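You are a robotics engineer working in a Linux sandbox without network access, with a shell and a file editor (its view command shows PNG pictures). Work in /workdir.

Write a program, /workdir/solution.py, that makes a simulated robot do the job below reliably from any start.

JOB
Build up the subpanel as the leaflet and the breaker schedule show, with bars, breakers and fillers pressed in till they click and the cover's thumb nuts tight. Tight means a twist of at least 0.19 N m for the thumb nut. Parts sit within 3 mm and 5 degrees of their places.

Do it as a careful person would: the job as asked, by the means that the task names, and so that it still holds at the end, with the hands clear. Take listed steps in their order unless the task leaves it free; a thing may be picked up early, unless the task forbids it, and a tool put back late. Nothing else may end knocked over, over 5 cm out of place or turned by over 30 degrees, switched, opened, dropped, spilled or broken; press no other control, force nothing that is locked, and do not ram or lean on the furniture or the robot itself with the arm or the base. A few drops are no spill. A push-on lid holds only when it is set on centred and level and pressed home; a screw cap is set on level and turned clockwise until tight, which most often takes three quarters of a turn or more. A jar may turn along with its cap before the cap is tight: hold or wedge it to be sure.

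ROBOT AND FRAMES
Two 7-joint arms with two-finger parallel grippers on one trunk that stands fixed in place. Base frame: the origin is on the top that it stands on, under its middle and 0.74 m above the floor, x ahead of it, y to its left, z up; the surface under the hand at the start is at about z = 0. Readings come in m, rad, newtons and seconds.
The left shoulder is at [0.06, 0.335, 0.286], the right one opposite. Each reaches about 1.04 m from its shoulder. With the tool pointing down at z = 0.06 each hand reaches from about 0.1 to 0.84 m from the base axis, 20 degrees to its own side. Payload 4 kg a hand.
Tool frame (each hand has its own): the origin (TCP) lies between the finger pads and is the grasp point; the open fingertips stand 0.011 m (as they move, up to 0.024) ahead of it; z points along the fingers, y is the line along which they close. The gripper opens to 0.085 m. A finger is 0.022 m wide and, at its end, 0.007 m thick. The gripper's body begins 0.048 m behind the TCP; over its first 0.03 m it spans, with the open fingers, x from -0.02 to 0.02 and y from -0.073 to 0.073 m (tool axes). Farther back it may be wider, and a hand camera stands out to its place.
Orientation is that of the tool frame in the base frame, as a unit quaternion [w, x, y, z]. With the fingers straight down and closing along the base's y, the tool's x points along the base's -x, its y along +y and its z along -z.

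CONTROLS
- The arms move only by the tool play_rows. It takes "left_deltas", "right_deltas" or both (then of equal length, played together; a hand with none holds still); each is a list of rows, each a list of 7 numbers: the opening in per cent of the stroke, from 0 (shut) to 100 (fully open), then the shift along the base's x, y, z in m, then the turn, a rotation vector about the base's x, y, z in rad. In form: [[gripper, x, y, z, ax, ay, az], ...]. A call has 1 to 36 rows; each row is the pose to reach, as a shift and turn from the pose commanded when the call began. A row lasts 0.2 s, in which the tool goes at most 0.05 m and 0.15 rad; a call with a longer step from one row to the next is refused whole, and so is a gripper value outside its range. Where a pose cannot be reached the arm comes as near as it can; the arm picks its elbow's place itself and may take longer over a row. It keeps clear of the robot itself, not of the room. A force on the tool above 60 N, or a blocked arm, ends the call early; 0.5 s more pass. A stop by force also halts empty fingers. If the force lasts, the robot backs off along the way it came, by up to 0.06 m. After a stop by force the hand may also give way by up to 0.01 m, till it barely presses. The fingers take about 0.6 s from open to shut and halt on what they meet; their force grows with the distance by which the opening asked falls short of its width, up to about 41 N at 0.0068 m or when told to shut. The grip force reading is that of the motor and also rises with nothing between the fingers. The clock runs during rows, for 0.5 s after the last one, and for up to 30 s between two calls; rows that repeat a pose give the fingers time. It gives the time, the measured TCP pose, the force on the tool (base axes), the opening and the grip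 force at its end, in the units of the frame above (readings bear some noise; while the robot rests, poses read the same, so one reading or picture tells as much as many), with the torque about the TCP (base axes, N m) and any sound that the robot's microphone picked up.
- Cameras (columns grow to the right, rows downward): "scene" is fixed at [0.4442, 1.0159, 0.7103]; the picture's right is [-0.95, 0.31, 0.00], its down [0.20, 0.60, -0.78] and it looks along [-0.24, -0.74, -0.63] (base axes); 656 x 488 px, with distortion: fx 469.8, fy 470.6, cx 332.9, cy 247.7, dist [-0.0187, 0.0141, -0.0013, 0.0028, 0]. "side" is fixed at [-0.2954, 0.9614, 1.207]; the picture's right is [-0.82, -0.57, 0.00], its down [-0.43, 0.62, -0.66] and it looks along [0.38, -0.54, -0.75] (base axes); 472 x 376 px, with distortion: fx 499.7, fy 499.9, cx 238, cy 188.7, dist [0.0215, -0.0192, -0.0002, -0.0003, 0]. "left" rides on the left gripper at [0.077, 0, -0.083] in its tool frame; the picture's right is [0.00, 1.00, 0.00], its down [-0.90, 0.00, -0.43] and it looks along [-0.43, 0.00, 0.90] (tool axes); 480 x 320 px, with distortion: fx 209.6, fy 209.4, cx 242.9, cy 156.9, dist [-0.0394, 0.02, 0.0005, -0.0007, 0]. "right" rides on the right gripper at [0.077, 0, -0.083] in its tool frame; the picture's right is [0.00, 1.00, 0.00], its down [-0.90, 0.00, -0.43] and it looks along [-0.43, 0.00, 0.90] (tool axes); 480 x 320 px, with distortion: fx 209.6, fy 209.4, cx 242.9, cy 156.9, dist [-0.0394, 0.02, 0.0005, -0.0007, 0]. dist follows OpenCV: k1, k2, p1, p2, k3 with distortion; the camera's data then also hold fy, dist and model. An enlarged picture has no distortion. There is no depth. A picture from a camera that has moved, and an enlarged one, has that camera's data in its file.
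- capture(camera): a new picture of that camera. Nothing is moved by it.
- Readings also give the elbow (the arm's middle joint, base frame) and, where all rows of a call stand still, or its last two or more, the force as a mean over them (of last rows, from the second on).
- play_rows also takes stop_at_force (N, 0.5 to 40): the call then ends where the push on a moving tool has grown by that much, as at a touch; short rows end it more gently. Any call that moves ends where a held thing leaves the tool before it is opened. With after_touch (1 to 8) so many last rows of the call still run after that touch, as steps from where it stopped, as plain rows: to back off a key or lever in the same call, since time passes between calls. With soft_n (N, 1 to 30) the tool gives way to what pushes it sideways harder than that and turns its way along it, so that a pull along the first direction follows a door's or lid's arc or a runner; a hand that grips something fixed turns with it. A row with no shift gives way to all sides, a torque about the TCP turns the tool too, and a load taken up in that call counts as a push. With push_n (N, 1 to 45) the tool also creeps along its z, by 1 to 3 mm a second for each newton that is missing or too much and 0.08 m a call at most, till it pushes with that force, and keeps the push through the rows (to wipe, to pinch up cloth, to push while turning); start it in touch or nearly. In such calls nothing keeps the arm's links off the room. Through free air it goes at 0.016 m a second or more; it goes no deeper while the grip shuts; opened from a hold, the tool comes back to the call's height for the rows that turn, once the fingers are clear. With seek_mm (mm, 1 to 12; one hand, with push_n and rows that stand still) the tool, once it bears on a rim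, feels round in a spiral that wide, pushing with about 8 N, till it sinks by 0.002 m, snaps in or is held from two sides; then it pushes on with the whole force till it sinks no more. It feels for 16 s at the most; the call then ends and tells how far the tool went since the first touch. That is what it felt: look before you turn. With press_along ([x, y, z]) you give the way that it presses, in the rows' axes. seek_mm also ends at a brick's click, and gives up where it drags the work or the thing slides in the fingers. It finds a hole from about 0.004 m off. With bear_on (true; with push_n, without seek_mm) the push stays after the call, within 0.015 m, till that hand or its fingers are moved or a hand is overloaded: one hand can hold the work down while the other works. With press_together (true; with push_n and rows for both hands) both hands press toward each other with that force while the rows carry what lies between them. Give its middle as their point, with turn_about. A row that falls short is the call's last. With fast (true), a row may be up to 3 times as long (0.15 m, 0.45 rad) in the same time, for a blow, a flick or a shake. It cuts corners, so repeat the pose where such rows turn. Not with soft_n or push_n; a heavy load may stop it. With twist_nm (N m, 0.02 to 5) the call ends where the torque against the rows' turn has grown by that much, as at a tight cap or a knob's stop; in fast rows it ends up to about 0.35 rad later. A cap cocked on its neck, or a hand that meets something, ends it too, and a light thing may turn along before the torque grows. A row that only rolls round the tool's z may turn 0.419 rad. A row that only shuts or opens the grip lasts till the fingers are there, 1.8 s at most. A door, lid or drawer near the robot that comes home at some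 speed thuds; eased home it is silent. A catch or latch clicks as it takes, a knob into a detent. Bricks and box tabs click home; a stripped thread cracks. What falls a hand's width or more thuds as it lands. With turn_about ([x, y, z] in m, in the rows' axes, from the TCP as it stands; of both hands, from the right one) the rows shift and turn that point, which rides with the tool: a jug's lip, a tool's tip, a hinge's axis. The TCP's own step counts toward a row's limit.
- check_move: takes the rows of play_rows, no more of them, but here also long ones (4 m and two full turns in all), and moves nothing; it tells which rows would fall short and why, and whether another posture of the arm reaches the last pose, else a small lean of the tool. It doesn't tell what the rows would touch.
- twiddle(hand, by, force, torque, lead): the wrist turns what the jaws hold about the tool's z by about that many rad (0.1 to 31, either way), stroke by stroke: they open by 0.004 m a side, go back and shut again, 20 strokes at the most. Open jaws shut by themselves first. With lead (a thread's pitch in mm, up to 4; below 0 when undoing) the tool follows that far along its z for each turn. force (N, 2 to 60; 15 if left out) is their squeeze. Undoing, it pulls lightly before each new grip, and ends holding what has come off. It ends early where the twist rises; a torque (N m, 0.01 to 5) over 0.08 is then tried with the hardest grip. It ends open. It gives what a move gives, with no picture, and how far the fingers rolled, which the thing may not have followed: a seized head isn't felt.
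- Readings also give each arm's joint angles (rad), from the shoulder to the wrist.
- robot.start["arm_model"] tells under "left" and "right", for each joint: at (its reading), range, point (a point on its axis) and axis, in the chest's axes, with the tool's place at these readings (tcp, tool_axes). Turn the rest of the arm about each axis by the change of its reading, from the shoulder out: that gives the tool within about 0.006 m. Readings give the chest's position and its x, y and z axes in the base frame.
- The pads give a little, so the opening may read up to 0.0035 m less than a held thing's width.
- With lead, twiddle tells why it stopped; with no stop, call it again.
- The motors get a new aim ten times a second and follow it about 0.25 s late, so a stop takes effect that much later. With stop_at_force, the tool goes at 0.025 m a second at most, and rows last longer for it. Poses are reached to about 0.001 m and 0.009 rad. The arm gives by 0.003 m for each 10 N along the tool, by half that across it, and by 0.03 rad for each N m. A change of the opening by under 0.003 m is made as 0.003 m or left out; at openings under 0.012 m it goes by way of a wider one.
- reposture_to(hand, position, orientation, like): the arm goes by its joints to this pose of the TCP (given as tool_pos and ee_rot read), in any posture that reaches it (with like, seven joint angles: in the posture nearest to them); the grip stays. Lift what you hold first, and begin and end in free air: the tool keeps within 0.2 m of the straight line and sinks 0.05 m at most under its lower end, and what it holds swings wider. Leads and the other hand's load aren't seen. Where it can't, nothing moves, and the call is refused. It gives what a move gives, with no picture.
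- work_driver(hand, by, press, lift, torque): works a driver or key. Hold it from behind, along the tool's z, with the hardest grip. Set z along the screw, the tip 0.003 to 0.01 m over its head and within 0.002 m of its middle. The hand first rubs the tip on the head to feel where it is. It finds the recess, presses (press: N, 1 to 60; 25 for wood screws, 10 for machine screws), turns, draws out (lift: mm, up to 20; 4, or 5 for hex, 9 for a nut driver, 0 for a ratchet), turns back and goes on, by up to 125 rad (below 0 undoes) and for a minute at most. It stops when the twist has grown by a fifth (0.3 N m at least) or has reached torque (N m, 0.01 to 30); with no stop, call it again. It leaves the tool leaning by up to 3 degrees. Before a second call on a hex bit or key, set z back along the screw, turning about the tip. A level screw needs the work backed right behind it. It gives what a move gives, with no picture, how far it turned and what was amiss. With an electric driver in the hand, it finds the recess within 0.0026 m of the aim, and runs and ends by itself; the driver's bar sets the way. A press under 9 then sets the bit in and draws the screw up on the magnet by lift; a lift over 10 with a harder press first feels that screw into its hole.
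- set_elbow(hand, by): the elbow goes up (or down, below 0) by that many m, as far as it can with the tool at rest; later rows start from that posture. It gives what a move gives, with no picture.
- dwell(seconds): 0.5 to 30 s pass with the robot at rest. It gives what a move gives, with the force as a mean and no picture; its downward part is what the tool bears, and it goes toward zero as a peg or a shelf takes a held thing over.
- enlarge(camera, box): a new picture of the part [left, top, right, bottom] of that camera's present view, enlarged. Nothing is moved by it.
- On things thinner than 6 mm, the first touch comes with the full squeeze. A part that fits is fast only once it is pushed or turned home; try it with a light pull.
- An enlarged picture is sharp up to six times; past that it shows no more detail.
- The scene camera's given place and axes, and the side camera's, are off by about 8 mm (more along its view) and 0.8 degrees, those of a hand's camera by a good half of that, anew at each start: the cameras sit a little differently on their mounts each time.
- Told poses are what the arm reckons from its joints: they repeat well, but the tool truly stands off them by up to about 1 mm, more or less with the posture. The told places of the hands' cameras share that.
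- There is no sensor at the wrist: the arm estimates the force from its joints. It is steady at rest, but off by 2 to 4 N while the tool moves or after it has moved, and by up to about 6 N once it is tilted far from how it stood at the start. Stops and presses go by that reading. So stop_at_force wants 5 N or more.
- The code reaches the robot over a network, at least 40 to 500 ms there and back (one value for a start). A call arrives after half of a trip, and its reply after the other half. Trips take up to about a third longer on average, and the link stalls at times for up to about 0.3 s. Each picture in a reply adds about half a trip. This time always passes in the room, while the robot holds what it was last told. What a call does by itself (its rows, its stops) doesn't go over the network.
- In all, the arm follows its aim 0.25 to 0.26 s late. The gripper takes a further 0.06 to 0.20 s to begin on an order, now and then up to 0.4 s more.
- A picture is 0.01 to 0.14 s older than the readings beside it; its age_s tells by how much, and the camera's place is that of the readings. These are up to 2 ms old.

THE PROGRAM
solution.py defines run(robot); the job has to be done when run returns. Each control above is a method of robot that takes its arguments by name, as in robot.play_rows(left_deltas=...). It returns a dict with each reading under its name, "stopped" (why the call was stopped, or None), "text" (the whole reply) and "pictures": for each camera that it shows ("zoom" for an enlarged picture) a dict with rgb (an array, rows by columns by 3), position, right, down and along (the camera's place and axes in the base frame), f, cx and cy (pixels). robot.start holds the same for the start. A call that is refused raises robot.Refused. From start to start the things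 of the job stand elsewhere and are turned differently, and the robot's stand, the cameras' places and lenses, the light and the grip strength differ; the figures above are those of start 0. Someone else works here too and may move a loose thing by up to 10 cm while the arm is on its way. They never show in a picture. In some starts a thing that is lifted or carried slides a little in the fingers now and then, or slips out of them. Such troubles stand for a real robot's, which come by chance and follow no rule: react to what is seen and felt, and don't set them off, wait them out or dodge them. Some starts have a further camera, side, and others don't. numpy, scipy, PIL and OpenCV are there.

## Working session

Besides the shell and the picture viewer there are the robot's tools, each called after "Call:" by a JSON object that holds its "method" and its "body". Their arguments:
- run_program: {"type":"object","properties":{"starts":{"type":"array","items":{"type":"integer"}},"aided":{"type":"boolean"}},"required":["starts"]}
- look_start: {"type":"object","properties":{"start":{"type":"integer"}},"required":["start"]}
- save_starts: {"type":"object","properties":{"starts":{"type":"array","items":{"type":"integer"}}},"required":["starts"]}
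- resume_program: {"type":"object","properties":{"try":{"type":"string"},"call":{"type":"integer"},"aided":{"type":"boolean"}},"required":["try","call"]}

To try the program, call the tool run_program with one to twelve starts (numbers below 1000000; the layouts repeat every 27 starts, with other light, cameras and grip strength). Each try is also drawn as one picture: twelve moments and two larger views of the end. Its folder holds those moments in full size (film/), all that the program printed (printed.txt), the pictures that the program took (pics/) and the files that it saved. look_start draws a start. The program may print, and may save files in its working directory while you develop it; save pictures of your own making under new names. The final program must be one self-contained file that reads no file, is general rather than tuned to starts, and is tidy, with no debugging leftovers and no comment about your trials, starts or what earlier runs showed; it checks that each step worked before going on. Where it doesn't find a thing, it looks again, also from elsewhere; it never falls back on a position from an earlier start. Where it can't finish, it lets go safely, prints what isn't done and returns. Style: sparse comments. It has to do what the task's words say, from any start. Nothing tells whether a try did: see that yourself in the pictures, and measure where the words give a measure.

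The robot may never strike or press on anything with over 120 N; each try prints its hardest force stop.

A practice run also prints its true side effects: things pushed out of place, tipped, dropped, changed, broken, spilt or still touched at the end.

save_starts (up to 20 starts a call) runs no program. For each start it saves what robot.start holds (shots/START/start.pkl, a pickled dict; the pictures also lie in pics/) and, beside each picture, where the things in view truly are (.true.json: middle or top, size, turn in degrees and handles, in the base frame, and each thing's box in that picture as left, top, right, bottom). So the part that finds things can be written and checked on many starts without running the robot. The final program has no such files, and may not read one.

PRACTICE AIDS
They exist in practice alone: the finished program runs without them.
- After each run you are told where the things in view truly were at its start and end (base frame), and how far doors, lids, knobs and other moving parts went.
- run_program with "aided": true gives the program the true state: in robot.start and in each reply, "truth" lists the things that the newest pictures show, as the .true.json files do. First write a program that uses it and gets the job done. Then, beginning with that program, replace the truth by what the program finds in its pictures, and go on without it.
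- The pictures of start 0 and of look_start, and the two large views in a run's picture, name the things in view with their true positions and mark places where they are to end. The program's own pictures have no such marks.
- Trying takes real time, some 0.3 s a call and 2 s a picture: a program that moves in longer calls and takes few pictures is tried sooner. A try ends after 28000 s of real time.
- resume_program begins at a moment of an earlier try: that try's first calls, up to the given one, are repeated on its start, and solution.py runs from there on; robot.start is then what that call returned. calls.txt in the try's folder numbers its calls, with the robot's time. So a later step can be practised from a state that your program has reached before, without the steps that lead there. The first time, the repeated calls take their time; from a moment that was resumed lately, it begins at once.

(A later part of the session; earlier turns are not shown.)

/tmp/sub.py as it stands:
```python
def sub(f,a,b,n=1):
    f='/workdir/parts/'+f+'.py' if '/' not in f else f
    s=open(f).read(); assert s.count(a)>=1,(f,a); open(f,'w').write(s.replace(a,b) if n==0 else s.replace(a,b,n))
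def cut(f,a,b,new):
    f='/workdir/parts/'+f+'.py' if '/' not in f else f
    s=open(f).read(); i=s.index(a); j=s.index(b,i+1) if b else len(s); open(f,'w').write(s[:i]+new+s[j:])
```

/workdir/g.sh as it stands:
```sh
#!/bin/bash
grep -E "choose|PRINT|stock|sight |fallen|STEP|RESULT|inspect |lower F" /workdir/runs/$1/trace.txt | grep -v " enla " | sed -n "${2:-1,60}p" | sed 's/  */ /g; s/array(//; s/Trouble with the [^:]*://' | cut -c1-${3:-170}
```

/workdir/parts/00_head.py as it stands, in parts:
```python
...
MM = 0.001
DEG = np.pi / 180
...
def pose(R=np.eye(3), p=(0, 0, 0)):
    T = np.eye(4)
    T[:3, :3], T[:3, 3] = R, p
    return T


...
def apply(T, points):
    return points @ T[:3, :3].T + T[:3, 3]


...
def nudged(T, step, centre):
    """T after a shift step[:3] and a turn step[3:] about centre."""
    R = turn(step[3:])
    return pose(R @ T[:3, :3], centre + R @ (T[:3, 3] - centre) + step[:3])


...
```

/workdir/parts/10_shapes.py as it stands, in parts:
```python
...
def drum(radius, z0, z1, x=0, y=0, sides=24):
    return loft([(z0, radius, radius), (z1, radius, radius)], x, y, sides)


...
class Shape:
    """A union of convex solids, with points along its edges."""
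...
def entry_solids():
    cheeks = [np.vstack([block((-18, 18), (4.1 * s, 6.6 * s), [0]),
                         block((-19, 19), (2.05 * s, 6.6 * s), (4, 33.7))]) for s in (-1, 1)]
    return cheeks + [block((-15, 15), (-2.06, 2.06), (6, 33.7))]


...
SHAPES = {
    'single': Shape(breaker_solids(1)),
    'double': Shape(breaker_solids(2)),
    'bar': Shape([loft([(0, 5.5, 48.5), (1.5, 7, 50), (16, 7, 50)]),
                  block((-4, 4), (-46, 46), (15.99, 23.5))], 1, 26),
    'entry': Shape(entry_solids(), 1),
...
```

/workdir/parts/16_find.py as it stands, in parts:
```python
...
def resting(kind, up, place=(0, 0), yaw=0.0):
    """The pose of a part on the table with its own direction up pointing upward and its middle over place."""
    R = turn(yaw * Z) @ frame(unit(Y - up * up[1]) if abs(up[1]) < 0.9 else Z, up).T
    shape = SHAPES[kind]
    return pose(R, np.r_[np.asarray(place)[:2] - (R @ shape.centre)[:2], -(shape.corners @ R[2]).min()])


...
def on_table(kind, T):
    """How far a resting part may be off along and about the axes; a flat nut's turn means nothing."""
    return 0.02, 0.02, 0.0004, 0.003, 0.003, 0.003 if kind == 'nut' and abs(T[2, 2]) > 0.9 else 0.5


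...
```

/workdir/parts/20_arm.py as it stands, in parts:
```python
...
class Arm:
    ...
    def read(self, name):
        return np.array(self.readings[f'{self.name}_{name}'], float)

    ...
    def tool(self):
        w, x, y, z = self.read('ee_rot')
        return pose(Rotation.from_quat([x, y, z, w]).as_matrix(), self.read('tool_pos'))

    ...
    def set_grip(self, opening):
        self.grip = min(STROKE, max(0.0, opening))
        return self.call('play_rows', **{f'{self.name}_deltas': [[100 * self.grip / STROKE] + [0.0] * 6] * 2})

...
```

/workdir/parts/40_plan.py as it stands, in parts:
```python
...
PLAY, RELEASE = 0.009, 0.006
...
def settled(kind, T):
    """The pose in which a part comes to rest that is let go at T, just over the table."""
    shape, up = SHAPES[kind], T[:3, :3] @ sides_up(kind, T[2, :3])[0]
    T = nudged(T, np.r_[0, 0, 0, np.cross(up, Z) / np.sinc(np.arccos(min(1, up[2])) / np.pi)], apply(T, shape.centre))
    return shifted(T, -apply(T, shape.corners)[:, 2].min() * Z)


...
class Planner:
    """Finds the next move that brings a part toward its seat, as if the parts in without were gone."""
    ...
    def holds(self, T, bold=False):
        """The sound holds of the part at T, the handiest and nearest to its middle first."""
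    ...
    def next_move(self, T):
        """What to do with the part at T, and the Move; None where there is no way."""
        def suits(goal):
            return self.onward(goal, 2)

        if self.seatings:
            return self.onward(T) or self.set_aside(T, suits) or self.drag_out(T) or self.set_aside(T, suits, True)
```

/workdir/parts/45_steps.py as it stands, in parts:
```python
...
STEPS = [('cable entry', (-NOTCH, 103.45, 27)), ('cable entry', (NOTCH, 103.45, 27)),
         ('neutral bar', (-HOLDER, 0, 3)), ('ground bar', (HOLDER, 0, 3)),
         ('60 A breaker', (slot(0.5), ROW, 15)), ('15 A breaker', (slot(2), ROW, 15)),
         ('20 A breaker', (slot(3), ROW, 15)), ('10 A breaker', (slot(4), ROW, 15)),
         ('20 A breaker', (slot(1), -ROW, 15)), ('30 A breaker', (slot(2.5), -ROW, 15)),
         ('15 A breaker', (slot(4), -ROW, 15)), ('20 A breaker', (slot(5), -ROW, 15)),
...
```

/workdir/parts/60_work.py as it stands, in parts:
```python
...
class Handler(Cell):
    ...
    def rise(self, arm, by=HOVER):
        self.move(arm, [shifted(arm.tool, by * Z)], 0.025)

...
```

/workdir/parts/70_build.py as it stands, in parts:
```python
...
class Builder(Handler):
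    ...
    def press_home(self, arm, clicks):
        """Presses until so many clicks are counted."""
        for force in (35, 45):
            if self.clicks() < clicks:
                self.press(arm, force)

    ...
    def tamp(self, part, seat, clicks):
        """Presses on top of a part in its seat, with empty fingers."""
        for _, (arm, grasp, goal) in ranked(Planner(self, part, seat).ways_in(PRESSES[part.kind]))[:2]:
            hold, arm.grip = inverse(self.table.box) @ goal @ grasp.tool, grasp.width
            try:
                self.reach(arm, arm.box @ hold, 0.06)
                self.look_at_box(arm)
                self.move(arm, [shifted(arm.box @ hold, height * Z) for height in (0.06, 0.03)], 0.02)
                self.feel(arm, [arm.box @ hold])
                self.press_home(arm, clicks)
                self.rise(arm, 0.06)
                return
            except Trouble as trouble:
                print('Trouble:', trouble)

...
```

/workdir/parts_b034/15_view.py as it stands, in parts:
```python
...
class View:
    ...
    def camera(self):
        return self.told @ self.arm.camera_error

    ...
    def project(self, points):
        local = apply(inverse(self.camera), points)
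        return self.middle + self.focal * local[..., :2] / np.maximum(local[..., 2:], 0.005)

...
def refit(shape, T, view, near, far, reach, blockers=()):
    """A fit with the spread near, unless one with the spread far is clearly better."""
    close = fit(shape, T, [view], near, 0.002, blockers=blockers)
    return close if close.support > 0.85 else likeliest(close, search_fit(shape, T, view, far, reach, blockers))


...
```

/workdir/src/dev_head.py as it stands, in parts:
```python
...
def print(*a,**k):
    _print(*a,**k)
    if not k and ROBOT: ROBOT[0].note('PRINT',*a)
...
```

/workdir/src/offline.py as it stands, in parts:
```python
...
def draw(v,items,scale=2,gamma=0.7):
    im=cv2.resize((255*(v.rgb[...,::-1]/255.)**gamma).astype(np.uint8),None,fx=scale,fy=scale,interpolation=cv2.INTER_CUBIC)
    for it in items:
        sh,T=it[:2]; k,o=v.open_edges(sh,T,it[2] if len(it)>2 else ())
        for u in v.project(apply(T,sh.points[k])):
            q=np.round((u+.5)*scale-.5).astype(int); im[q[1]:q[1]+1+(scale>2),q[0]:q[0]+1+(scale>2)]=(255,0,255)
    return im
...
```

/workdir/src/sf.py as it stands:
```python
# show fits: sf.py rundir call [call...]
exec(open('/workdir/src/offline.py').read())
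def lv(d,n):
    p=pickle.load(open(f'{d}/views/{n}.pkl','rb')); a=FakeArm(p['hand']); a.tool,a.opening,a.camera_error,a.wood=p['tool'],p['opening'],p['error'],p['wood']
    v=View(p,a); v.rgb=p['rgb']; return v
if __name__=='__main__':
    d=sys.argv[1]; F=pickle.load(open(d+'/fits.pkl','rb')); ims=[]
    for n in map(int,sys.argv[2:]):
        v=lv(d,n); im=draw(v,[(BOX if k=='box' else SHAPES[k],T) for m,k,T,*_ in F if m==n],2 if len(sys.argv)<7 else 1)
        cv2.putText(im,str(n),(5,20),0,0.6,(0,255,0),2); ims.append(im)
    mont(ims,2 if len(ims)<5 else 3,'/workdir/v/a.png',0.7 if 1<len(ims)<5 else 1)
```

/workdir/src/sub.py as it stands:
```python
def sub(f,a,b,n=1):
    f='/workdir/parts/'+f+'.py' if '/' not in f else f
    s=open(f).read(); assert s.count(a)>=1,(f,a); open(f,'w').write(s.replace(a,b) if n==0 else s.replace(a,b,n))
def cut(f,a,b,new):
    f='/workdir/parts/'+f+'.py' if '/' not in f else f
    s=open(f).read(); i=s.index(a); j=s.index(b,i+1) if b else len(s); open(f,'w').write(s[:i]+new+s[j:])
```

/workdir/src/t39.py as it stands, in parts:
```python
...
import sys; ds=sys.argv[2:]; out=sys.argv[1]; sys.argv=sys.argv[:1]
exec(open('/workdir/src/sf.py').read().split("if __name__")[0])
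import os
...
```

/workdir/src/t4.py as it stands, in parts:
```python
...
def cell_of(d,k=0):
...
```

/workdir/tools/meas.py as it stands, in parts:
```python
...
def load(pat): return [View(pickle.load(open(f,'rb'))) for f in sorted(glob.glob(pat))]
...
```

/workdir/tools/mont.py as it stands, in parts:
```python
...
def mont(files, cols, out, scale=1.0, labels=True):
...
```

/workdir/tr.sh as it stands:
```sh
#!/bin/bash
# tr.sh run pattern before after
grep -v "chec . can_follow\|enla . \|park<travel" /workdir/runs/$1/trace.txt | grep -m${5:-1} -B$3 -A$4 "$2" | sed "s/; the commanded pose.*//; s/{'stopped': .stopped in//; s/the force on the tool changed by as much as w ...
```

```bash
cd /workdir; python3 - <<'E'
exec(open('/workdir/src/sub.py').read())
sub('70_build',"""                self.press_home(arm, clicks)
                self.rise(arm, 0.06)
""","""                self.press_home(arm, clicks)
                arm.set_grip(grasp.width + RELEASE)
                self.rise(arm, 0.06)
""")
E
sed -i "s/; the commanded pose.\*\/\/; /; the commanded pose.*\/\/; s\/{'head pan, tilt': [^]]*]\/\/; /" tr.sh; ./tr.sh 037_start167 "STEP 15" 0 130 | cut -c1-160
```

```text
 STEP 15 thumb nut
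747 1484s play l untwist<travel<park p[116.4 654.3 299.9] F[ 0. -2. 1.] w36.0 
748 1489s repo l reposture<untwist<travel p[117.1 654.7 299.5] F[-2. -2. -0.] w36.0 
749 1490s play l untwist<travel<park p[117.2 655.7 300.5] F[-1. -2. 1.] w36.0 
750 1493s play r travel<view_from<look p[ 311.5 -413.1 306.4] F[0. 0. 1.] w30.4 
751 1495s play r set_grip<view_from<look p[ 311.2 -412.2 306.6] F[ 0. -0. 1.] w85.1 
 choose ('thumb nut', array([ 0.18, -0.42, 0.01]), 'set down', 'right')
753 1508s play r travel<reach<pick p[ 179.9 -423.7 137.3] F[-1. -2. -2.] w45.2 
 sight thumb nut [-1. 1. 0.1 -0. 0. 0. ] score 1.71 true-est [ 0.4 -1.2 0.5] z0.008 tilt 0 yaw -21.0
756 1510s play r pick<bring<install p[ 179.8 -423.1 106.1] F[ 0. -0. -2.] w45.2 
757 1513s play r feel<pick<bring p[ 180.4 -422.7 36.7] F[-1. -0. -0.] w45.2 
758 1515s play r set_grip<close<pick p[ 180.2 -422.7 36.8] F[ 1. -1. -1.] w0.0 
759 1516s play r set_grip<close<pick p[ 180.2 -422.8 37. ] F[ 1. -1. -2.] w45.5 
760 1518s play r rise<pick<bring p[ 180. -423.3 136.9] F[-0. -1. -3.] w45.5 
 PRINT Trouble with the thumb nut: the fingers missed the thumb nut
761 1521s play r travel<view_from<look p[ 180.5 -549.5 302.1] F[ 1. -1. -2.] w45.5 
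762 1522s play r set_grip<view_from<look p[ 180.7 -549.6 302.5] F[ 0. -1. -1.] w85.1 
764 1527s play r travel<view_from<look p[ 315. -418.2 301. ] F[ 0. -1. -2.] w85.1 
 stock missing {} [('th', 176, -389, 8, 1.66)]
 choose ('thumb nut', array([ 0.18, -0.39, 0.01]), 'set down', 'left')
767 1548s play l travel<reach<pick p[ 184.1 -382.7 134.2] F[-0. -1. -0.] w46.1 
 sight thumb nut [ 0.7 -0.8 0.1 -0. -0. -0. ] score 1.66 true-est [-0. 0.8 0.4] z0.008 tilt 0 yaw -1.0
770 1550s play l pick<bring<install p[ 183.9 -383.3 103.9] F[-1. 0. 0.] w46.1 
771 1553s play l feel<pick<bring p[ 182.9 -383.3 34.5] F[-2. 0. 0.] w46.1 
772 1555s play l set_grip<close<pick p[ 183.7 -383.1 37.5] F[-1. 2. 4.] w0.0 
773 1557s play l set_grip<close<pick p[ 183.7 -383. 37.5] F[-1. -0. -0.] w45.5 
774 1558s play l rise<pick<bring p[ 183.7 -382.7 134.3] F[-2. 0. -0.] w45.5 
 PRINT Trouble with the thumb nut: the fingers missed the thumb nut
776 1569s play r travel<view_from<look p[ 244.2 -504.7 302.1] F[-0. -2. -2.] w85.1 
778 1574s play r travel<view_from<look p[ 244.3 -507.8 301.7] F[-1. -0. -3.] w85.1 
 stock missing {} [('th', 177, -402, 8, 1.63)]
 choose ('thumb nut', array([ 0.18, -0.4 , 0.01]), 'set down', 'right')
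780 1588s play r travel<reach<pick p[ 175. -408.4 135.5] F[ 0. -2. -1.] w45.2 
 sight thumb nut [-0.4 0.1 0.2 -0. -0. 0. ] score 1.73 true-est [ 0.9 -0.2 0.3] z0.008 tilt 0 yaw 8.0
783 1590s play r pick<bring<install p[ 175.2 -407.7 107.5] F[ 1. -1. -1.] w45.2 
784 1594s play r feel<pick<bring p[ 175.8 -407.9 38.8] F[ 2. -2. -1.] w45.2 row 15 (right hand): TOUCH
785 1596s play r rise<pick<bring p[ 174.8 -407.7 139.4] F[-0. 0. -1.] w45.2 
 PRINT Trouble with the thumb nut: the fingers missed the thumb nut
786 1599s play r travel<view_from<look p[ 311.2 -400.7 301.6] F[ 2. -1. -2.] w45.2 
787 1600s play r set_grip<view_from<look p[ 311.1 -400.8 301.5] F[ 1. -1. -2.] w85.1 
789 1606s play r travel<view_from<look p[ 310.5 -403.5 301.2] F[ 0. -1. -2.] w85.1 
 stock missing {} [('th', 177, -403, 7, 1.74)]
 choose ('thumb nut', array([ 0.18, -0.4 , 0.01]), 'set down', 'left')
792 1630s play l travel<reach<pick p[ 174.7 -396.5 136.3] F[-1. 0. 1.] w45.5 
 sight thumb nut [ 0.6 -0.6 0.2 0. -0. 0. ] score 1.74 true-est [-0.2 1.3 0.3] z0.008 tilt 0 yaw 8.0
795 1633s play l pick<bring<install p[ 175.5 -397.3 106.4] F[-1. 0. -0.] w45.5 
796 1636s play l feel<pick<bring p[ 178.3 -397.6 39.5] F[-0. -1. 4.] w45.5 
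797 1637s play l set_grip<close<pick p[ 178. -397.7 39.6] F[-1. 1. 6.] w0.0 
798 1639s play l set_grip<close<pick p[ 178. -397.4 39.4] F[-0. -0. 4.] w45.5 
799 1640s play l rise<pick<bring p[ 176.3 -397.3 137.3] F[-1. -0. -1.] w45.5 
 PRINT Trouble with the thumb nut: the fingers missed the thumb nut
801 1651s play r travel<view_from<look p[ 311.6 -401.4 302.3] F[ 0. -1. -2.] w85.1 
802 1652s play r untwist<travel<view_from p[ 311.8 -402.4 302.2] F[ 0. -0. -2.] w85.1 
803 1656s repo r reposture<untwist<travel p[ 311.3 -402.8 301.7] F[-1. -1. -3.] w85.1 
804 1656s play r untwist<travel<view_from p[ 312. -401.4 301.6] F[-1. -1. -2.] w85.1 
806 1662s play r travel<view_from<look p[ 311.6 -404.2 302.3] F[-0. -0. -2.] w85.1 
 stock missing {} [('th', 176, -418, 8, 1.69)]
 choose ('thumb nut', array([ 0.18, -0.42, 0.01]), 'set down', 'right')
808 1681s play r travel<reach<pick p[ 167.1 -433.2 129. ] F[ 0. -2. -1.] w34.7 
 sight thumb nut [-1.1 1.2 -0. -0. -0. 0. ] score 1.70 true-est [ 0.7 -1.2 0.5] z0.008 tilt 0 yaw 17.0
811 1682s play r pick<bring<install p[ 166.6 -431.4 97.5] F[-0. -1. 0.] w34.7 
812 1686s play r feel<pick<bring p[ 166.5 -431.6 29.3] F[ 0. -1. -1.] w34.7 
813 1687s play r set_grip<close<pick p[ 166.6 -431.6 29.3] F[ 1. -1. -1.] w25.9 
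814 1689s play r rise<pick<bring p[ 166.6 -431.7 129.8] F[ 1. -0. -2.] w25.9 
815 1693s play r travel<reach<set_down p[ 357. -167.5 129. ] F[ 1. 1. -3.] w25.9 
 load moved [-1.9 -0.3 2.1 0. 0.1 -0.1] True true-est [3.1 0. 1.4] z0.108 tilt 1 yaw 137.0
818 1695s play r set_down<bring<install p[ 360.6 -169. 100.5] F[-1. 1. -3.] w25.9 
819 1696s play r feel<set_down<bring p[ 361. -168.8 75.1] F[-0. -0. -0.] w0.0 row 6 (right hand): the held thing left the tool
 PRINT Trouble with the thumb nut: the thumb nut slipped out of the fingers
820 1700s play r travel<view_from<look p[ 360.5 -168.4 330.9] F[ 0. -0. -1.] w0.0 
821 1702s play r set_grip<view_from<look p[ 360.5 -168.3 330.5] F[ 1. -1. -2.] w85.1 
823 1707s play r travel<view_from<look p[ 360.9 -169.6 330.4] F[ 0. -0. -1.] w85.1 
 stock missing {'thumb nut': 1} []
825 1713s play r travel<view_from<look p[ 359.3 -169.2 330.2] F[ 1. 1. -1.] w85.1 
827 1719s play r travel<view_from<look p[ 361.8 -168.6 330.4] F[ 2. -0. -1.] w85.1 
 stock missing {} [('th', 355, -185, 13, 1.36)]
 choose ('thumb nut', array([ 0.2 , -0.77, 0.01]), 'seat', 'right')
829 1733s play r travel<reach<pick p[ 203.6 -765.7 127.9] F[ 2. 1. -1.] w35.3 
 sight thumb nut [-0.4 0.8 -0.3 -0. -0. 0. ] score 1.55 true-est [150.2 579.7 5.1] z0.012 tilt 90 yaw -164.0
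832 1735s play r pick<bring<install p[ 204.7 -764.4 98.4] F[ 0. 0. -0.] w35.3 
833 1739s play r feel<pick<bring p[ 203.7 -764.5 28.2] F[ 0. 1. -1.] w35.3 
834 1740s play r set_grip<close<pick p[ 203.6 -764.4 27.9] F[ 0. 1. -1.] w25.2 
835 1741s play r rise<pick<bring p[ 203.3 -765. 128.5] F[ 1. -0. -2.] w25.2 
836 1748s play r travel<reach<lower p[ 319.1 -258.4 137.5] F[ 1. -1. -1.] w25.2 
 load moved [ 1. 0.1 0.5 -0. 0. -0. ] True true-est [ 35.7 72.8 -103.7] z0.012 tilt 90 yaw -164.0
 box moved [ 1.5 -1.3 -0. 0. 0. -0. ] support 0.58
840 1752s play r lower<seat<bring p[ 320.7 -260.4 138.1] F[-0. 0. -1.] w25.2 
841 1754s play r feel<lower<seat p[ 321. -260.5 100.1] F[ 1. -0. -1.] w25.2 
842 1755s play r feel<lower<seat p[ 321. -260.2 98.1] F[ 2. -0. -1.] w23.9 row 4 (right hand): TOUCH
 lower True gap 5.0
843 1820s twid r screw_on<seat<bring p[ 319.9 -259.2 95.4] F[ 1. 0. -1.] w36.0 {'fingers rolled': 17.977, 'strokes': 6}
844 1822s play r set_grip<screw_on<seat p[ 319.9 -259.2 95.4] F[ 1. 0. -1.] w36.0 
845 1822s play r rise<screw_on<seat p[ 319.4 -258.9 140.2] F[ 2. -0. -2.] w36.4 
846 1825s play r untwist<travel<reach p[ 320.3 -259.4 240.2] F[ 1. 1. -2.] w36.4 
847 1839s repo r reposture<untwist<travel p[ 320.8 -260.5 239.5] F[-0. -0. -2.] w36.0 
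848 1840s play r untwist<travel<reach p[ 320.5 -260.2 140.3] F[-0. 0. -2.] w36.4 
850 1843s play r feel<screw_on<seat p[ 322. -260. 95.3] F[ 1. 2. -1.] w36.4 
851 1908s twid r screw_on<seat<bring p[ 319.6 -258.9 94. ] F[-0. 1. -2.] w36.4 {'fingers rolled': 17.977, 'strokes': 6}
852 1909s play r set_grip<screw_on<seat p[ 319.6 -258.9 94. ] F[-0. 1. -2.] w36.4 
853 1910s play r rise<screw_on<seat p[ 319.7 -257.9 139.4] F[ 0. 1. -1.] w36.4 
854 1912s play r untwist<travel<reach p[ 319.5 -258.6 239.7] F[ 0. -0. -1.] w36.4 
855 1927s repo r reposture<untwist<travel p[ 321.2 -260.1 239.9] F[-1. -0. -2.] w36.4 
856 1928s play r untwist<travel<reach p[ 320.1 -261.1 137.6] F[ 0. 0. -1.] w36.4 
858 1931s play r feel<screw_on<seat p[ 321.4 -259. 92.5] F[ 0. -2. -2.] w36.4 
859 1948s twid r screw_on<seat<bring p[ 319.4 -259.1 92.3] F[-1. -0. -3.] w37.3 {'stopped': 'the twist at the wrist rose to the torque asked for', 'fingers roll
860 1948s play r set_grip<screw_on<seat p[ 319.4 -259.1 92.2] F[-1. -0. -3.] w34.4 
861 1950s play r rise<seat<bring p[ 319.7 -259.4 192.5] F[-0. 0. 0.] w34.4 
 STATE 16 at call 861
 STEP 16 thumb nut
862 1957s play r travel<view_from<look p[ 312.4 -411.7 306.7] F[ 0. -0. -2.] w34.4 
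863 1959s play r set_grip<view_from<look p[ 312.4 -411.7 306.5] F[ 0. -0. -2.] w84.8 
 choose ('thumb nut', array([ 0.35, -0.18, 0.01]), 'set down', 'left')
866 1964s play r untwist<travel<park p[ 117.1 -655.4 299.9] F[ 2. 1. -1.] w84.8 
867 1968s repo r reposture<untwist<travel p[ 117.6 -655.1 300. ] F[ 0. -0. -1.] w84.8 
868 1968s play r untwist<travel<park p[ 117.6 -655.2 300.3] F[ 0. -0. -1.] w84.8 
869 1975s play l travel<reach<pick p[ 354.6 -184.1 128.9] F[-1. -0. 0.] w34.7 
 sight thumb nut [-0.7 -0.5 0. 0. 0. -1.9] score 1.50 true-est [-0.4 0.7 -0.7] z0.012 tilt 90 yaw -164.0
872 1977s play l pick<bring<install p[ 354.2 -183.6 99.9] F[-2. -1. 0.] w34.7 
873 1980s play l feel<pick<bring p[ 353.8 -184.3 29.1] F[-2. -0. 0.] w34.7 
874 1982s play l set_grip<close<pick p[ 353. -184.4 28.9] F[-1. 0. 0.] w23.9 
875 1984s play l rise<pick<bring p[ 352.7 -184.7 129.4] F[-2. -1. -1.] w23.9 
876 1987s play l travel<reach<set_down p[ 268.8 -144. 128.7] F[-1. -2. -2.] w23.9 
877 1988s play l untwist<travel<reach p[ 269.9 -143.5 241.3] F[-0. -1. -1.] w23.9 
878 1992s repo l reposture<untwist<travel p[ 269.7 -144.3 239.6] F[-1. -1. -0.] w23.9 
879 1993s play l untwist<travel<reach p[ 269.6 -143.9 129.7] F[-1. -0. 0.] w23.9 
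 load moved [-1.9 -0.6 2.2 0. -0.3 -0.2] True true-est [-1. 0.5 2.5] z0.113 tilt 90 yaw 91.0
882 1995s play l set_down<bring<install p[ 268.5 -142.7 101.9] F[-0. -1. -1.] w23.9 
883 1998s play l feel<set_down<bring p[ 269.1 -143.9 34.5] F[-1. -0. 1.] w23.9 
884 1999s play l feel<set_down<bring p[ 268.6 -143.1 31.4] F[-2. -2. 0.] w23.9 
885 2000s play l set_grip<let_go<set_down p[ 268.6 -143.1 31.6] F[-2. -2. 1.] w32.0 
886 2002s play l rise<set_down<bring p[ 268.2 -142.5 131.8] F[ 0. -1. -1.] w32.0 
```

```bash
cd /workdir; ./g.sh 037_start183 1,90 170
```

```text
 STEP 0 cable entry
 choose ('cable entry', [ 0.14, -0.55, 0.02]), 'drag', 'right')
 sight cable entry [ 0.4 -0.1 -0.1 0. 0. -1.2] score 1.90 true-est [ 0.8 -0.5 0.9] z0.017 tilt 0 yaw -136.0
 choose ('cable entry', [ 0.13, -0.52, 0.02]), 'set down', 'right')
 sight cable entry [0. 0. 0. 0. 0. 0.] the cable entry is not where it was true-est [ 8.8 -11.5 -9.1] z0.007 tilt 90 yaw -143.0
 PRINT  the cable entry is not where it was
 stock missing {} [('ca', 136, -531, 6, 1.63)]
 choose ('cable entry', [ 0.16, -0.1 , 0.02]), 'seat', 'right')
 sight cable entry [-0. 1.3 -0.3 -0.1 -0. 0. ] score 1.89 true-est [ 1.1 -0.8 0.2] z0.017 tilt 0 yaw -87.0
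 lower False gap 29.7
 inspect True cable entry [ 0.4 0.4 0.2 0.1 0.2 -0. ] support 0.83 | seat true-est [ 1.4 -0.8 1.1] z0.044 tilt 0 yaw 90.0
 STEP 1 cable entry
 choose ('cable entry', [ 0.14, -0.53, 0.01]), 'drag', 'right')
 sight cable entry [ 0.6 -0.4 -0.3 -0. -0. -0.2] score 1.67 true-est [ 0.7 -0.3 0.8] z0.007 tilt 90 yaw -143.0
 choose ('cable entry', [ 0.08, -0.5 , 0.01]), 'set down', 'right')
 sight cable entry [ 2.4 -0.7 -0.3 0. 0. 0.2] score 1.72 true-est [ 1.1 -0.7 1.1] z0.007 tilt 90 yaw -143.0
 choose ('cable entry', [ 0.1 , -0.65, 0.01]), 'set down', 'right')
 sight cable entry [-0.3 0.1 -0.8 -0.1 0. -0.2] score 1.64 true-est [ 1.3 -0.2 1.2] z0.007 tilt 90 yaw 150.0
 choose ('cable entry', [ 0.44, -0.7 , 0.02]), 'seat', 'right')
 sight cable entry [ -0.4 0.9 33.6 -90.3 -155.7 0. ] it is not as it seemed from afar true-est [ 0.4 -0.9 0.3] z0.017 tilt 180 yaw -31.0
 PRINT  it is not as it seemed from afar
 choose ('cable entry', [ 0.44, -0.69, 0.02]), 'drag', 'right')
 sight cable entry [ 0.1 0. -0.1 0. 0. 0.1] score 1.87 true-est [ 0.3 -0.9 0.4] z0.017 tilt 180 yaw -31.0
 choose ('cable entry', [ 0.47, -0.69, 0.02]), 'drag', 'right')
 sight cable entry [-1.8 -0.2 -0.2 -0. 0. 0.4] score 1.89 true-est [ 1.1 -0.8 0.6] z0.017 tilt 180 yaw -30.0
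 choose ('cable entry', [ 0.47, -0.67, 0.02]), 'drag', 'right')
 sight cable entry [ 0.5 -2.2 -0.1 0. 0. 0. ] score 1.85 true-est [ 0.8 -2.5 0.7] z0.017 tilt 180 yaw -30.0
 choose ('cable entry', [ 0.44, -0.66, 0.02]), 'drag', 'right')
 sight cable entry [ 3.3 -0.8 -0.1 -0. 0. 0.1] score 1.85 true-est [ 0.5 -0.5 0.8] z0.017 tilt 180 yaw -30.0
 choose ('cable entry', [ 0.48, -0.66, 0.02]), 'drag', 'right')
 sight cable entry [-0.9 -0.2 -0.1 -0. -0. -0.1] score 1.80 true-est [ 0.4 -0.3 1. ] z0.017 tilt 180 yaw -30.0
 choose ('cable entry', [ 0.45, -0.65, 0.02]), 'drag', 'right')
 sight cable entry [ 3.1 -1.2 -0.1 -0. -0. 0. ] score 1.74 true-est [ 0.3 -0.8 1.1] z0.017 tilt 180 yaw -30.0
 choose ('cable entry', [ 0.48, -0.66, 0.02]), 'drag', 'right')
 sight cable entry [-2.6 -0.9 0. 0. -0. 0.1] score 1.54 true-est [ 0.9 -0.9 1. ] z0.017 tilt 180 yaw -30.0
 choose ('cable entry', [ 0.45, -0.66, 0.02]), 'drag', 'right')
 sight cable entry [ 2.4 -0.1 -0. 0. -0. 0.2] score 1.65 true-est [ 0.5 -0.8 1.1] z0.017 tilt 180 yaw -30.0
 choose ('cable entry', [ 0.48, -0.66, 0.02]), 'drag', 'right')
 sight cable entry [-1.9 -0.9 -0. 0. 0. 0.2] score 1.72 true-est [ 1.4 -0.9 1.1] z0.017 tilt 180 yaw -29.0
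 PRINT  the cable entry does not get nearer to its seat
 choose ('cable entry', [ 0.45, -0.66, 0.02]), 'drag', 'right')
 sight cable entry [ 1.7 -0.3 -0. 0. 0. 0. ] score 1.77 true-est [ 0.6 -0.7 1.1] z0.017 tilt 180 yaw -29.0
 choose ('cable entry', [ 0.48, -0.66, 0.02]), 'drag', 'right')
 sight cable entry [-1. -0.2 -0. 0. 0. 0. ] score 1.80 true-est [ 1.7 -0.5 1.1] z0.017 tilt 180 yaw -29.0
 choose ('cable entry', [ 0.45, -0.66, 0.02]), 'set down', 'right')
 sight cable entry [0. 0. 0. 0. 0. 0.] the cable entry is not where it was true-est [ 5.7 -10.5 -8.9] z0.007 tilt 90 yaw -34.0
 PRINT  the cable entry is not where it was
 stock missing {} [('ca', 453, -667, 6, 1.6)]
 choose ('cable entry', [ 0.45, -0.67, 0.01]), 'set down', 'right')
 sight cable entry [ 0. -0.1 -0.7 -0.1 0. 0.4] score 1.60 true-est [ 0.5 -1.2 1.1] z0.007 tilt 90 yaw -34.0
 choose ('cable entry', [ 0.44, -0.7 , 0.02]), 'seat', 'right')
 sight cable entry [ -0.7 -0.6 33.6 -90. -155.8 0. ] it is not as it seemed from afar true-est [ 0.7 -0.4 0.3] z0.017 tilt 180 yaw 150.0
 PRINT  it is not as it seemed from afar
 choose ('cable entry', [ 0.43, -0.7 , 0.02]), 'drag', 'right')
 sight cable entry [-0. 0.1 -0.3 -0.1 0. 0. ] score 1.93 true-est [ 0.8 -0.6 0.6] z0.017 tilt 180 yaw 150.0
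 choose ('cable entry', [ 0.47, -0.7 , 0.02]), 'drag', 'right')
 sight cable entry [-2.7 -0.7 -0.1 0. -0. -0. ] score 1.78 true-est [ 0.4 -0.9 0.8] z0.017 tilt 180 yaw 150.0
 choose ('cable entry', [ 0.47, -0.67, 0.02]), 'drag', 'right')
 sight cable entry [ 0.9 -3. -0.1 0. -0. -0. ] score 1.73 true-est [ 0.8 -0.9 0.8] z0.017 tilt 180 yaw 150.0
 choose ('cable entry', [ 0.44, -0.66, 0.02]), 'drag', 'right')
 sight cable entry [ 2. -2.2 -0.1 -0. 0. 0.1] score 1.91 true-est [ 0.8 -0.5 1. ] z0.017 tilt 180 yaw 150.0
 choose ('cable entry', [ 0.47, -0.67, 0.02]), 'drag', 'right')
 sight cable entry [-0.8 0.4 0. 0. -0. -0.3] score 1.68 true-est [ 0.6 -0.8 0.9] z0.017 tilt 180 yaw 150.0
 choose ('cable entry', [ 0.44, -0.66, 0.02]), 'drag', 'right')
 sight cable entry [ 1.5 -0.8 -0. 0. 0. 0.2] score 1.77 true-est [ 3. -1.8 0.9] z0.017 tilt 180 yaw 150.0
 choose ('cable entry', [ 0.48, -0.66, 0.02]), 'drag', 'right')
 sight cable entry [-0.6 1.1 -0. 0. 0. 0.5] score 1.84 true-est [ 0.6 -2.8 1. ] z0.017 tilt 180 yaw 150.0
 choose ('cable entry', [ 0.45, -0.66, 0.02]), 'drag', 'right')
 sight cable entry [ 3.2 1.3 -0. 0. -0. 0.2] score 1.60 true-est [ 0.4 -1.1 1. ] z0.017 tilt 180 yaw 150.0
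 choose ('cable entry', [ 0.48, -0.66, 0.02]), 'drag', 'right')
 sight cable entry [-2.3 -1.3 -0. 0. 0. 0. ] score 1.74 true-est [ 0.7 -0.8 1. ] z0.017 tilt 180 yaw 150.0
 PRINT  the cable entry does not get nearer to its seat
 choose ('cable entry', [ 0.45, -0.66, 0.02]), 'drag', 'right')
 sight cable entry [0. 0. 0. 0. 0. 0.] the cable entry is not where it was true-est [ 5.7 -29.8 -9. ] z0.007 tilt 90 yaw 132.0
 PRINT  the cable entry is not where it was
 stock missing {} [('ca', 451, -686, 6, 1.8)]
 choose ('cable entry', [ 0.45, -0.69, 0.01]), 'set down', 'right')
 sight cable entry [-0.4 -0.2 -0.2 0. -0. 0.1] score 1.97 true-est [ 1.5 -1. 0.8] z0.007 tilt 90 yaw 132.0
 choose ('cable entry', [ 0.44, -0.7 , 0.01]), 'set down', 'right')
 sight cable entry [ 0.7 -0. -0.8 -0. 0.1 0.1] score 1.94 true-est [ 0.3 -1. 1.2] z0.007 tilt 90 yaw -90.0
 choose ('cable entry', [ 0.44, -0.7 , 0.02]), 'seat', 'right')
 sight cable entry [ 0.5 -1.2 -0.2 0. 0. 0.8] score 1.96 true-est [ 0.4 -0.8 0.3] z0.017 tilt 0 yaw 150.0
 inspect True cable entry [ 0.6 -0.8 0.3 -0.2 0.2 0.5] support 0.87 | seat true-est [ 1.4 -1.1 1.3] z0.044 tilt 0 yaw -90.0
 STEP 2 neutral bar
 choose ('neutral bar', [ 0.11, -0.18, 0.01]), 'pass', 'left')
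 sight neutral bar [ 0.8 -2.3 0.4 -0.1 0. -0.2] score 1.54 true-est [-0.2 1.3 -0.7] z0.007 tilt 90 yaw -24.0
 STEP 3 ground bar
 choose ('ground bar', [-0.01, -0.94, 0.01]), 'pass', 'right')
 sight ground bar [-0.5 0.4 -0.1 -0. -0.1 -0.4] score 1.81 true-est [ 0.6 -0.1 0.3] z0.007 tilt 90 yaw 91.0
 choose ('ground bar', [ 0.15, -0.14, 0.01]), 'seat', 'right')
```

```bash
cd /workdir; cat > src/t38.py <<'E'
import sys; args=sys.argv[1:]; sys.argv=sys.argv[:1]
exec(open('/workdir/src/t4.py').read().split('def dry')[0])
c=cell_of('/workdir/runs/037_start183',1); tb=c.table
e=next(p for p in tb.parts if p.kind=='entry'); seat=pose(p=np.array(STEPS[1][1])*MM)
for place,yaw in (((0.44,-0.695),-31),((0.47,-0.67),-30),((0.45,-0.66),150),((0.3,-0.2),0),((0.3,-0.2),60),((0.2,0.1),120)):
    T=resting('entry',Z,place,yaw*DEG); e.pose=T; T=nudged(T,np.r_[0,0,0,np.pi*T[:3,1]],e.centre); e.pose=T
    P=Planner(c,e,seat); t=time.time(); H=list(P.holds(T))
    print(place,yaw,[(round(x,2),a.name[0],round(g.width*1000),round(np.degrees(np.arccos(g.tool[2,2])))) for x,a,g in H][:14])
    for k in range(5):
        w=P.next_move(T)
        if not w: print('   none'); break
        if w[0]=='seat': print('   seat'); break
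        T=settled('entry',w[1].goal) if w[0]!='drag' else w[1].goal; print('  ',w[0],w[1].arm.name,T[:3,3],'up',T[2,:3],'%.0fs'%(time.time()-t))
E
OMP_NUM_THREADS=1 timeout 570 python3 src/t38.py; grep -n -B3 "sight cable entry" runs/037_start183/trace.txt | grep enla | awk '{print $1}' | sed 's/.*-//' | tr '\n' ' '
```

```text
(0.44, -0.695) -31 [(np.float64(0.65), 'r', 38, 0), (np.float64(0.65), 'r', 38, 0), (np.float64(0.65), 'r', 13, 0), (np.float64(0.65), 'r', 38, 20), (np.float64(0.65), 'r', 38, 20), (np.float64(0.65), 'r', 38, 20), (np.float64(0.65), 'r', 38, 20), (np.float64(0.65), 'r', 13, 20), (np.float64(0.65), 'r', 38, 35), (np.float64(0.65), 'r', 38, 35), (np.float64(0.65), 'r', 38, 35), (np.float64(0.65), 'r', 13, 35), (np.float64(0.64), 'r', 38, 45), (np.float64(0.63), 'r', 38, 45)]
   drag right [ 0.47 -0.7   0.03] up [ 0. -0. -1.] 2s
   drag right [ 0.48 -0.67  0.03] up [ 0. -0. -1.] 3s
   drag right [ 0.45 -0.66  0.03] up [ 0. -0. -1.] 3s
   drag right [ 0.48 -0.66  0.03] up [ 0. -0. -1.] 4s
   drag right [ 0.45 -0.66  0.03] up [ 0. -0. -1.] 4s
(0.47, -0.67) -30 [(np.float64(0.65), 'r', 38, 0), (np.float64(0.65), 'r', 38, 0), (np.float64(0.65), 'r', 13, 0), (np.float64(0.65), 'r', 38, 20), (np.float64(0.65), 'r', 38, 20), (np.float64(0.65), 'r', 13, 20), (np.float64(0.65), 'r', 38, 35), (np.float64(0.65), 'r', 38, 35), (np.float64(0.65), 'r', 13, 35), (np.float64(0.64), 'r', 38, 45), (np.float64(0.64), 'r', 38, 45), (np.float64(0.37), 'r', 13, 20), (np.float64(0.33), 'r', 38, 55)]
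   drag right [ 0.44 -0.66  0.03] up [ 0. -0. -1.] 1s
   drag right [ 0.47 -0.66  0.03] up [ 0. -0. -1.] 1s
   drag right [ 0.44 -0.66  0.03] up [ 0. -0. -1.] 2s
   drag right [ 0.47 -0.66  0.03] up [ 0. -0. -1.] 2s
   drag right [ 0.44 -0.66  0.03] up [ 0. -0. -1.] 3s
(0.45, -0.66) 150 [(np.float64(0.65), 'r', 38, 0), (np.float64(0.65), 'r', 38, 0), (np.float64(0.65), 'r', 38, 20), (np.float64(0.65), 'r', 38, 20), (np.float64(0.65), 'r', 38, 20), (np.float64(0.65), 'r', 38, 20), (np.float64(0.45), 'r', 13, 0), (np.float64(0.45), 'r', 13, 20), (np.float64(0.45), 'r', 38, 35), (np.float64(0.45), 'r', 38, 35), (np.float64(0.45), 'r', 38, 45), (np.float64(0.41), 'r', 13, 35), (np.float64(0.4), 'r', 38, 45), (np.float64(0.37), 'r', 38, 55)]
   drag right [ 0.48 -0.66  0.03] up [-0. -0. -1.] 1s
   drag right [ 0.45 -0.66  0.03] up [-0. -0. -1.] 1s
   drag right [ 0.48 -0.66  0.03] up [-0. -0. -1.] 2s
   drag right [ 0.45 -0.66  0.03] up [-0. -0. -1.] 3s
   drag right [ 0.48 -0.66  0.03] up [-0. -0. -1.] 4s
(0.3, -0.2) 0 [(np.float64(0.65), 'l', 38, 0), (np.float64(0.65), 'l', 13, 0), (np.float64(0.65), 'l', 13, 0), (np.float64(0.6), 'r', 13, 0), (np.float64(0.6), 'r', 38, 0), (np.float64(0.6), 'r', 38, 0), (np.float64(0.46), 'r', 13, 0), (np.float64(0.38), 'l', 38, 0)]
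   drag left [ 0.3  -0.23  0.03] up [ 0.  0. -1.] 1s
   drag left [ 0.33 -0.23  0.03] up [ 0.  0. -1.] 1s
   drag left [ 0.36 -0.23  0.03] up [ 0.  0. -1.] 2s
   drag left [ 0.39 -0.23  0.03] up [ 0.  0. -1.] 3s
   drag left [ 0.36 -0.22  0.03] up [ 0.  0. -1.] 4s
(0.3, -0.2) 60 [(np.float64(0.65), 'l', 38, 0), (np.float64(0.65), 'l', 13, 0), (np.float64(0.65), 'l', 13, 0), (np.float64(0.6), 'r', 13, 0), (np.float64(0.6), 'r', 38, 0), (np.float64(0.6), 'r', 38, 0), (np.float64(0.58), 'l', 38, 0), (np.float64(0.51), 'r', 13, 0)]
   set down left [ 0.33 -0.11  0.02] up [1. 0. 0.] 3s
   set down left [ 0.32 -0.12  0.  ] up [0. 0. 1.] 4s
   seat
(0.2, 0.1) 120 [(np.float64(0.45), 'r', 13, 0), (np.float64(0.45), 'r', 13, 0), (np.float64(0.36), 'l', 13, 0)]
   drag right [0.14 0.12 0.03] up [-0.  0. -1.] 1s
   drag right [0.14 0.15 0.03] up [-0.  0. -1.] 1s
   drag right [0.13 0.17 0.03] up [-0.  0. -1.] 2s
   drag right [0.13 0.2  0.03] up [-0.  0. -1.] 2s
   drag right [0.13 0.23 0.03] up [-0.  0. -1.] 2s
139 147 155 183 191 206 221 224 232 240 248 256 264 272 280 288 296 304 312 320 335 338 349 357 365 373 381 389 397 405 413 421 436 454 
```

```bash
cd /workdir; grep -E "sight cable|load moved" -B1 runs/037_start183/trace.txt | grep -vE "^--" | cut -c1-130 | head -30; python3 - <<'E'
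import sys; sys.argv=sys.argv[:1]
exec(open('/workdir/src/sf.py').read().split("if __name__")[0])
d='/workdir/runs/037_start183'; F=pickle.load(open(d+'/fits.pkl','rb')); ims=[]
for n,k,T,*_ in F:
    if k=='entry' and (n<225 or n>330) and abs(T[2,2])<0.5 and len(ims)<12:
        v=lv(d,n); im=draw(v,[],1); u=v.project(apply(T,SHAPES[k].centre)); 
        tip=v.project(apply(T,np.array([0,0,0.0337]))); cv2.circle(im,tuple(tip.astype(int).tolist()),3,(0,255,0),-1)
        s=int(0.035*v.focal/np.linalg.norm(v.camera[:3,3]-T[:3,3])); im=cv2.getRectSubPix(im,(2*s,2*s),tuple(u.tolist())); im=cv2.resize(im,(320,320),interpolation=cv2.INTER_CUBIC)
        cv2.putText(im,str(n),(5,20),0,0.6,(0,255,0),2); ims.append(im)
mont(ims,4,'/workdir/v/a.png',1)
E
```

```text
139 0s enla r close_up<sight<drag 
    sight cable entry [ 0.4 -0.1 -0.1  0.   0.  -1.2] score 1.90 true-est [ 0.8 -0.5  0.9] z0.017 tilt 0 yaw -136.0
147 0s enla r close_up<sight<pick 
    sight cable entry [0. 0. 0. 0. 0. 0.] the cable entry is not where it was true-est [  8.8 -11.5  -9.1] z0.007 tilt 90 yaw -143
155 0s enla r close_up<sight<pick 
    sight cable entry [-0.   1.3 -0.3 -0.1 -0.   0. ] score 1.89 true-est [ 1.1 -0.8  0.2] z0.017 tilt 0 yaw -87.0
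162 0s enla r close_up<look_at_load<lower 
    load moved [-1.1  1.1 -0.4  0.  -0.  -0. ] True true-est [ 0.8  0.8 -0.2] z0.116 tilt 0 yaw 91.0
169 0s enla r close_up<look_at_load<lower 
    load moved [-0.7  0.2  0.4 -0.  -0.   0. ] True true-est [ 0.4  0.3 -0.8] z0.114 tilt 0 yaw 90.0
183 0s enla r close_up<sight<drag 
    sight cable entry [ 0.6 -0.4 -0.3 -0.  -0.  -0.2] score 1.67 true-est [ 0.7 -0.3  0.8] z0.007 tilt 90 yaw -143.0
191 0s enla r close_up<sight<pick 
    sight cable entry [ 2.4 -0.7 -0.3  0.   0.   0.2] score 1.72 true-est [ 1.1 -0.7  1.1] z0.007 tilt 90 yaw -143.0
198 0s enla r close_up<look_at_load<set_down 
    load moved [ 0.7  1.  -0.3  0.  -0.3 -0.2] True true-est [ 0.4 -0.5  1.4] z0.107 tilt 89 yaw 150.0
206 0s enla r close_up<sight<pick 
    sight cable entry [-0.3  0.1 -0.8 -0.1  0.  -0.2] score 1.64 true-est [ 1.3 -0.2  1.2] z0.007 tilt 90 yaw 150.0
213 0s enla r close_up<look_at_load<set_down 
    load moved [-0.2 -0.2 -0.3 -0.  -0.2 -0.1] True true-est [ 0.3 -0.6  0.9] z0.117 tilt 180 yaw -30.0
221 0s enla r close_up<sight<pick 
    sight cable entry [  -0.4    0.9   33.6  -90.3 -155.7    0. ] it is not as it seemed from afar true-est [ 0.4 -0.9  0.3] z0.01
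224 0s enla r close_up<sight<drag 
    sight cable entry [ 0.1  0.  -0.1  0.   0.   0.1] score 1.87 true-est [ 0.3 -0.9  0.4] z0.017 tilt 180 yaw -31.0
232 0s enla r close_up<sight<drag 
    sight cable entry [-1.8 -0.2 -0.2 -0.   0.   0.4] score 1.89 true-est [ 1.1 -0.8  0.6] z0.017 tilt 180 yaw -30.0
240 0s enla r close_up<sight<drag 
    sight cable entry [ 0.5 -2.2 -0.1  0.   0.   0. ] score 1.85 true-est [ 0.8 -2.5  0.7] z0.017 tilt 180 yaw -30.0
248 0s enla r close_up<sight<drag 
    sight cable entry [ 3.3 -0.8 -0.1 -0.   0.   0.1] score 1.85 true-est [ 0.5 -0.5  0.8] z0.017 tilt 180 yaw -30.0
```

View /workdir/v/a.png

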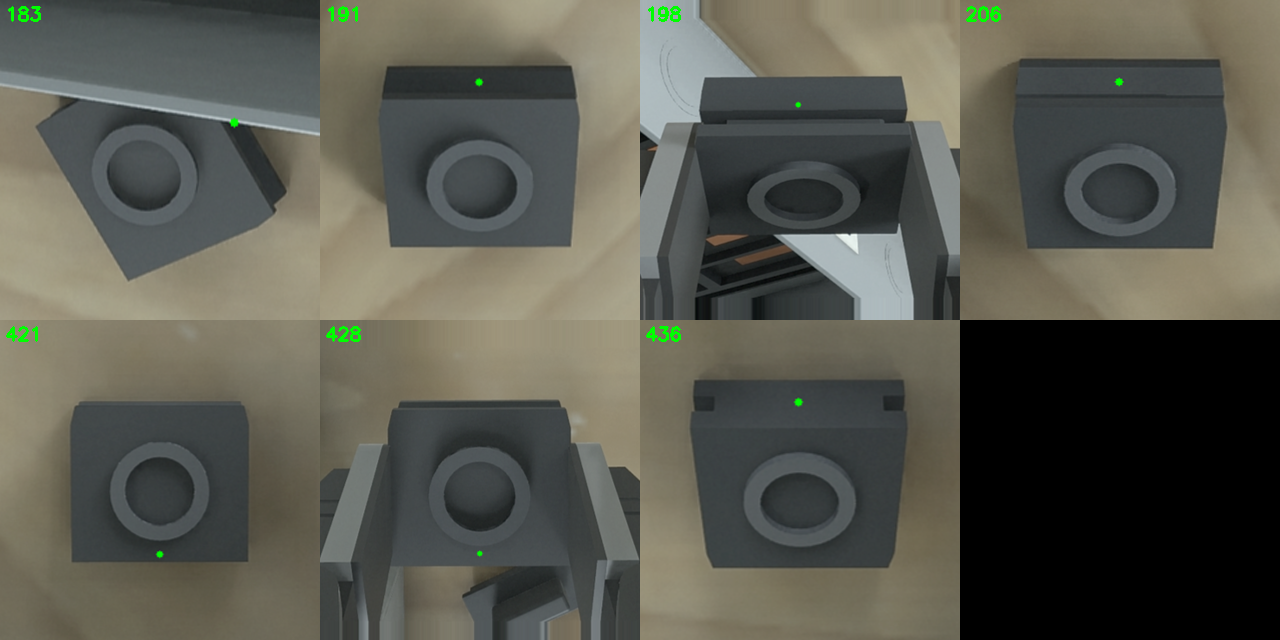

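```bash
cd /workdir; cat > src/t39.py <<'E'
import sys; sys.argv=sys.argv[:1]
exec(open('/workdir/src/sf.py').read().split("if __name__")[0])
def ring(r,z,h): return [drum(r,-h,h)[:,[0,2,1]]+(0,0,z)]
S={'plain':SHAPES['entry']}
for z in (18,19,20):
  for r,h in((10,6.7),(10,7.8)): S[f'z{z}h{h}']=Shape(entry_solids()+ring(r,z,h),1)
print(list(S))
for d in sorted(glob.glob('/workdir/runs/03[2-7]_*')):
    try: F=pickle.load(open(d+'/fits.pkl','rb'))
    except Exception: continue
    L={int(l.split()[0]):l for l in open(d+'/trace.txt') if ' enla ' in l}
    for n,k,T,*_ in F:
        if k=='entry' and abs(T[2,2])<0.5 and 'sight' in L.get(n,''):
            v=lv(d,n); out=[]
            for name,sh in S.items():
                fl=nudged(T,np.r_[0,0,0,np.pi*T[:3,1]],apply(T,sh.centre)); sp=on_table(k,T)
                a,b=(refit(sh,P,v,sp,sp,0.014) for P in (T,fl)); out.append('%d/%d(%.2f)'%(a.evidence,b.evidence,max(a.support,b.support)))
            print(d[-12:],n,T[2,:3].round(),*out,flush=True)
E
OMP_NUM_THREADS=1 timeout 570 python3 src/t39.py
```

```text
['plain', 'z18h6.7', 'z18h7.8', 'z19h6.7', 'z19h7.8', 'z20h6.7', 'z20h7.8']
034_start147 174 [ 0. -1.  0.] 142/80(0.94) 142/80(0.94) 127/69(0.77) 142/80(0.94) 139/71(0.81) 142/80(0.94) 139/70(0.81)
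034_start147 210 [ 0. -1.  0.] 154/80(0.99) 154/80(0.99) 141/69(0.82) 154/80(0.99) 143/73(0.82) 154/80(0.99) 156/68(0.87)
037_start180 207 [-0.  1.  0.] -50/-37(0.18) -50/-37(0.18) -58/-41(0.19) -50/-37(0.18) -62/-50(0.17) -50/-37(0.18) -47/-41(0.19)
037_start183 183 [-0.  1.  0.] 26/60(0.47) 26/60(0.47) 26/46(0.41) 26/60(0.47) 23/64(0.46) 26/60(0.47) 19/53(0.43)
037_start183 191 [-0.  1.  0.] 102/175(0.89) 102/175(0.89) 106/159(0.76) 102/175(0.89) 99/177(0.81) 102/175(0.89) 92/166(0.78)
037_start183 206 [0. 1. 0.] 81/195(0.95) 81/195(0.95) 85/186(0.83) 81/195(0.95) 79/196(0.86) 81/195(0.95) 75/186(0.83)
037_start183 320 [0. 1. 0.] 72/157(0.82) 72/157(0.82) 76/155(0.74) 72/157(0.82) 67/158(0.75) 72/157(0.82) 64/151(0.73)
037_start183 421 [0. 1. 0.] 180/106(1.00) 180/106(1.00) 166/100(0.84) 180/106(1.00) 183/100(0.90) 180/106(1.00) 172/97(0.86)
037_start183 436 [0. 1. 0.] 150/73(0.97) 150/73(0.97) 135/64(0.80) 150/73(0.97) 141/66(0.82) 150/73(0.97) 154/63(0.86)
```

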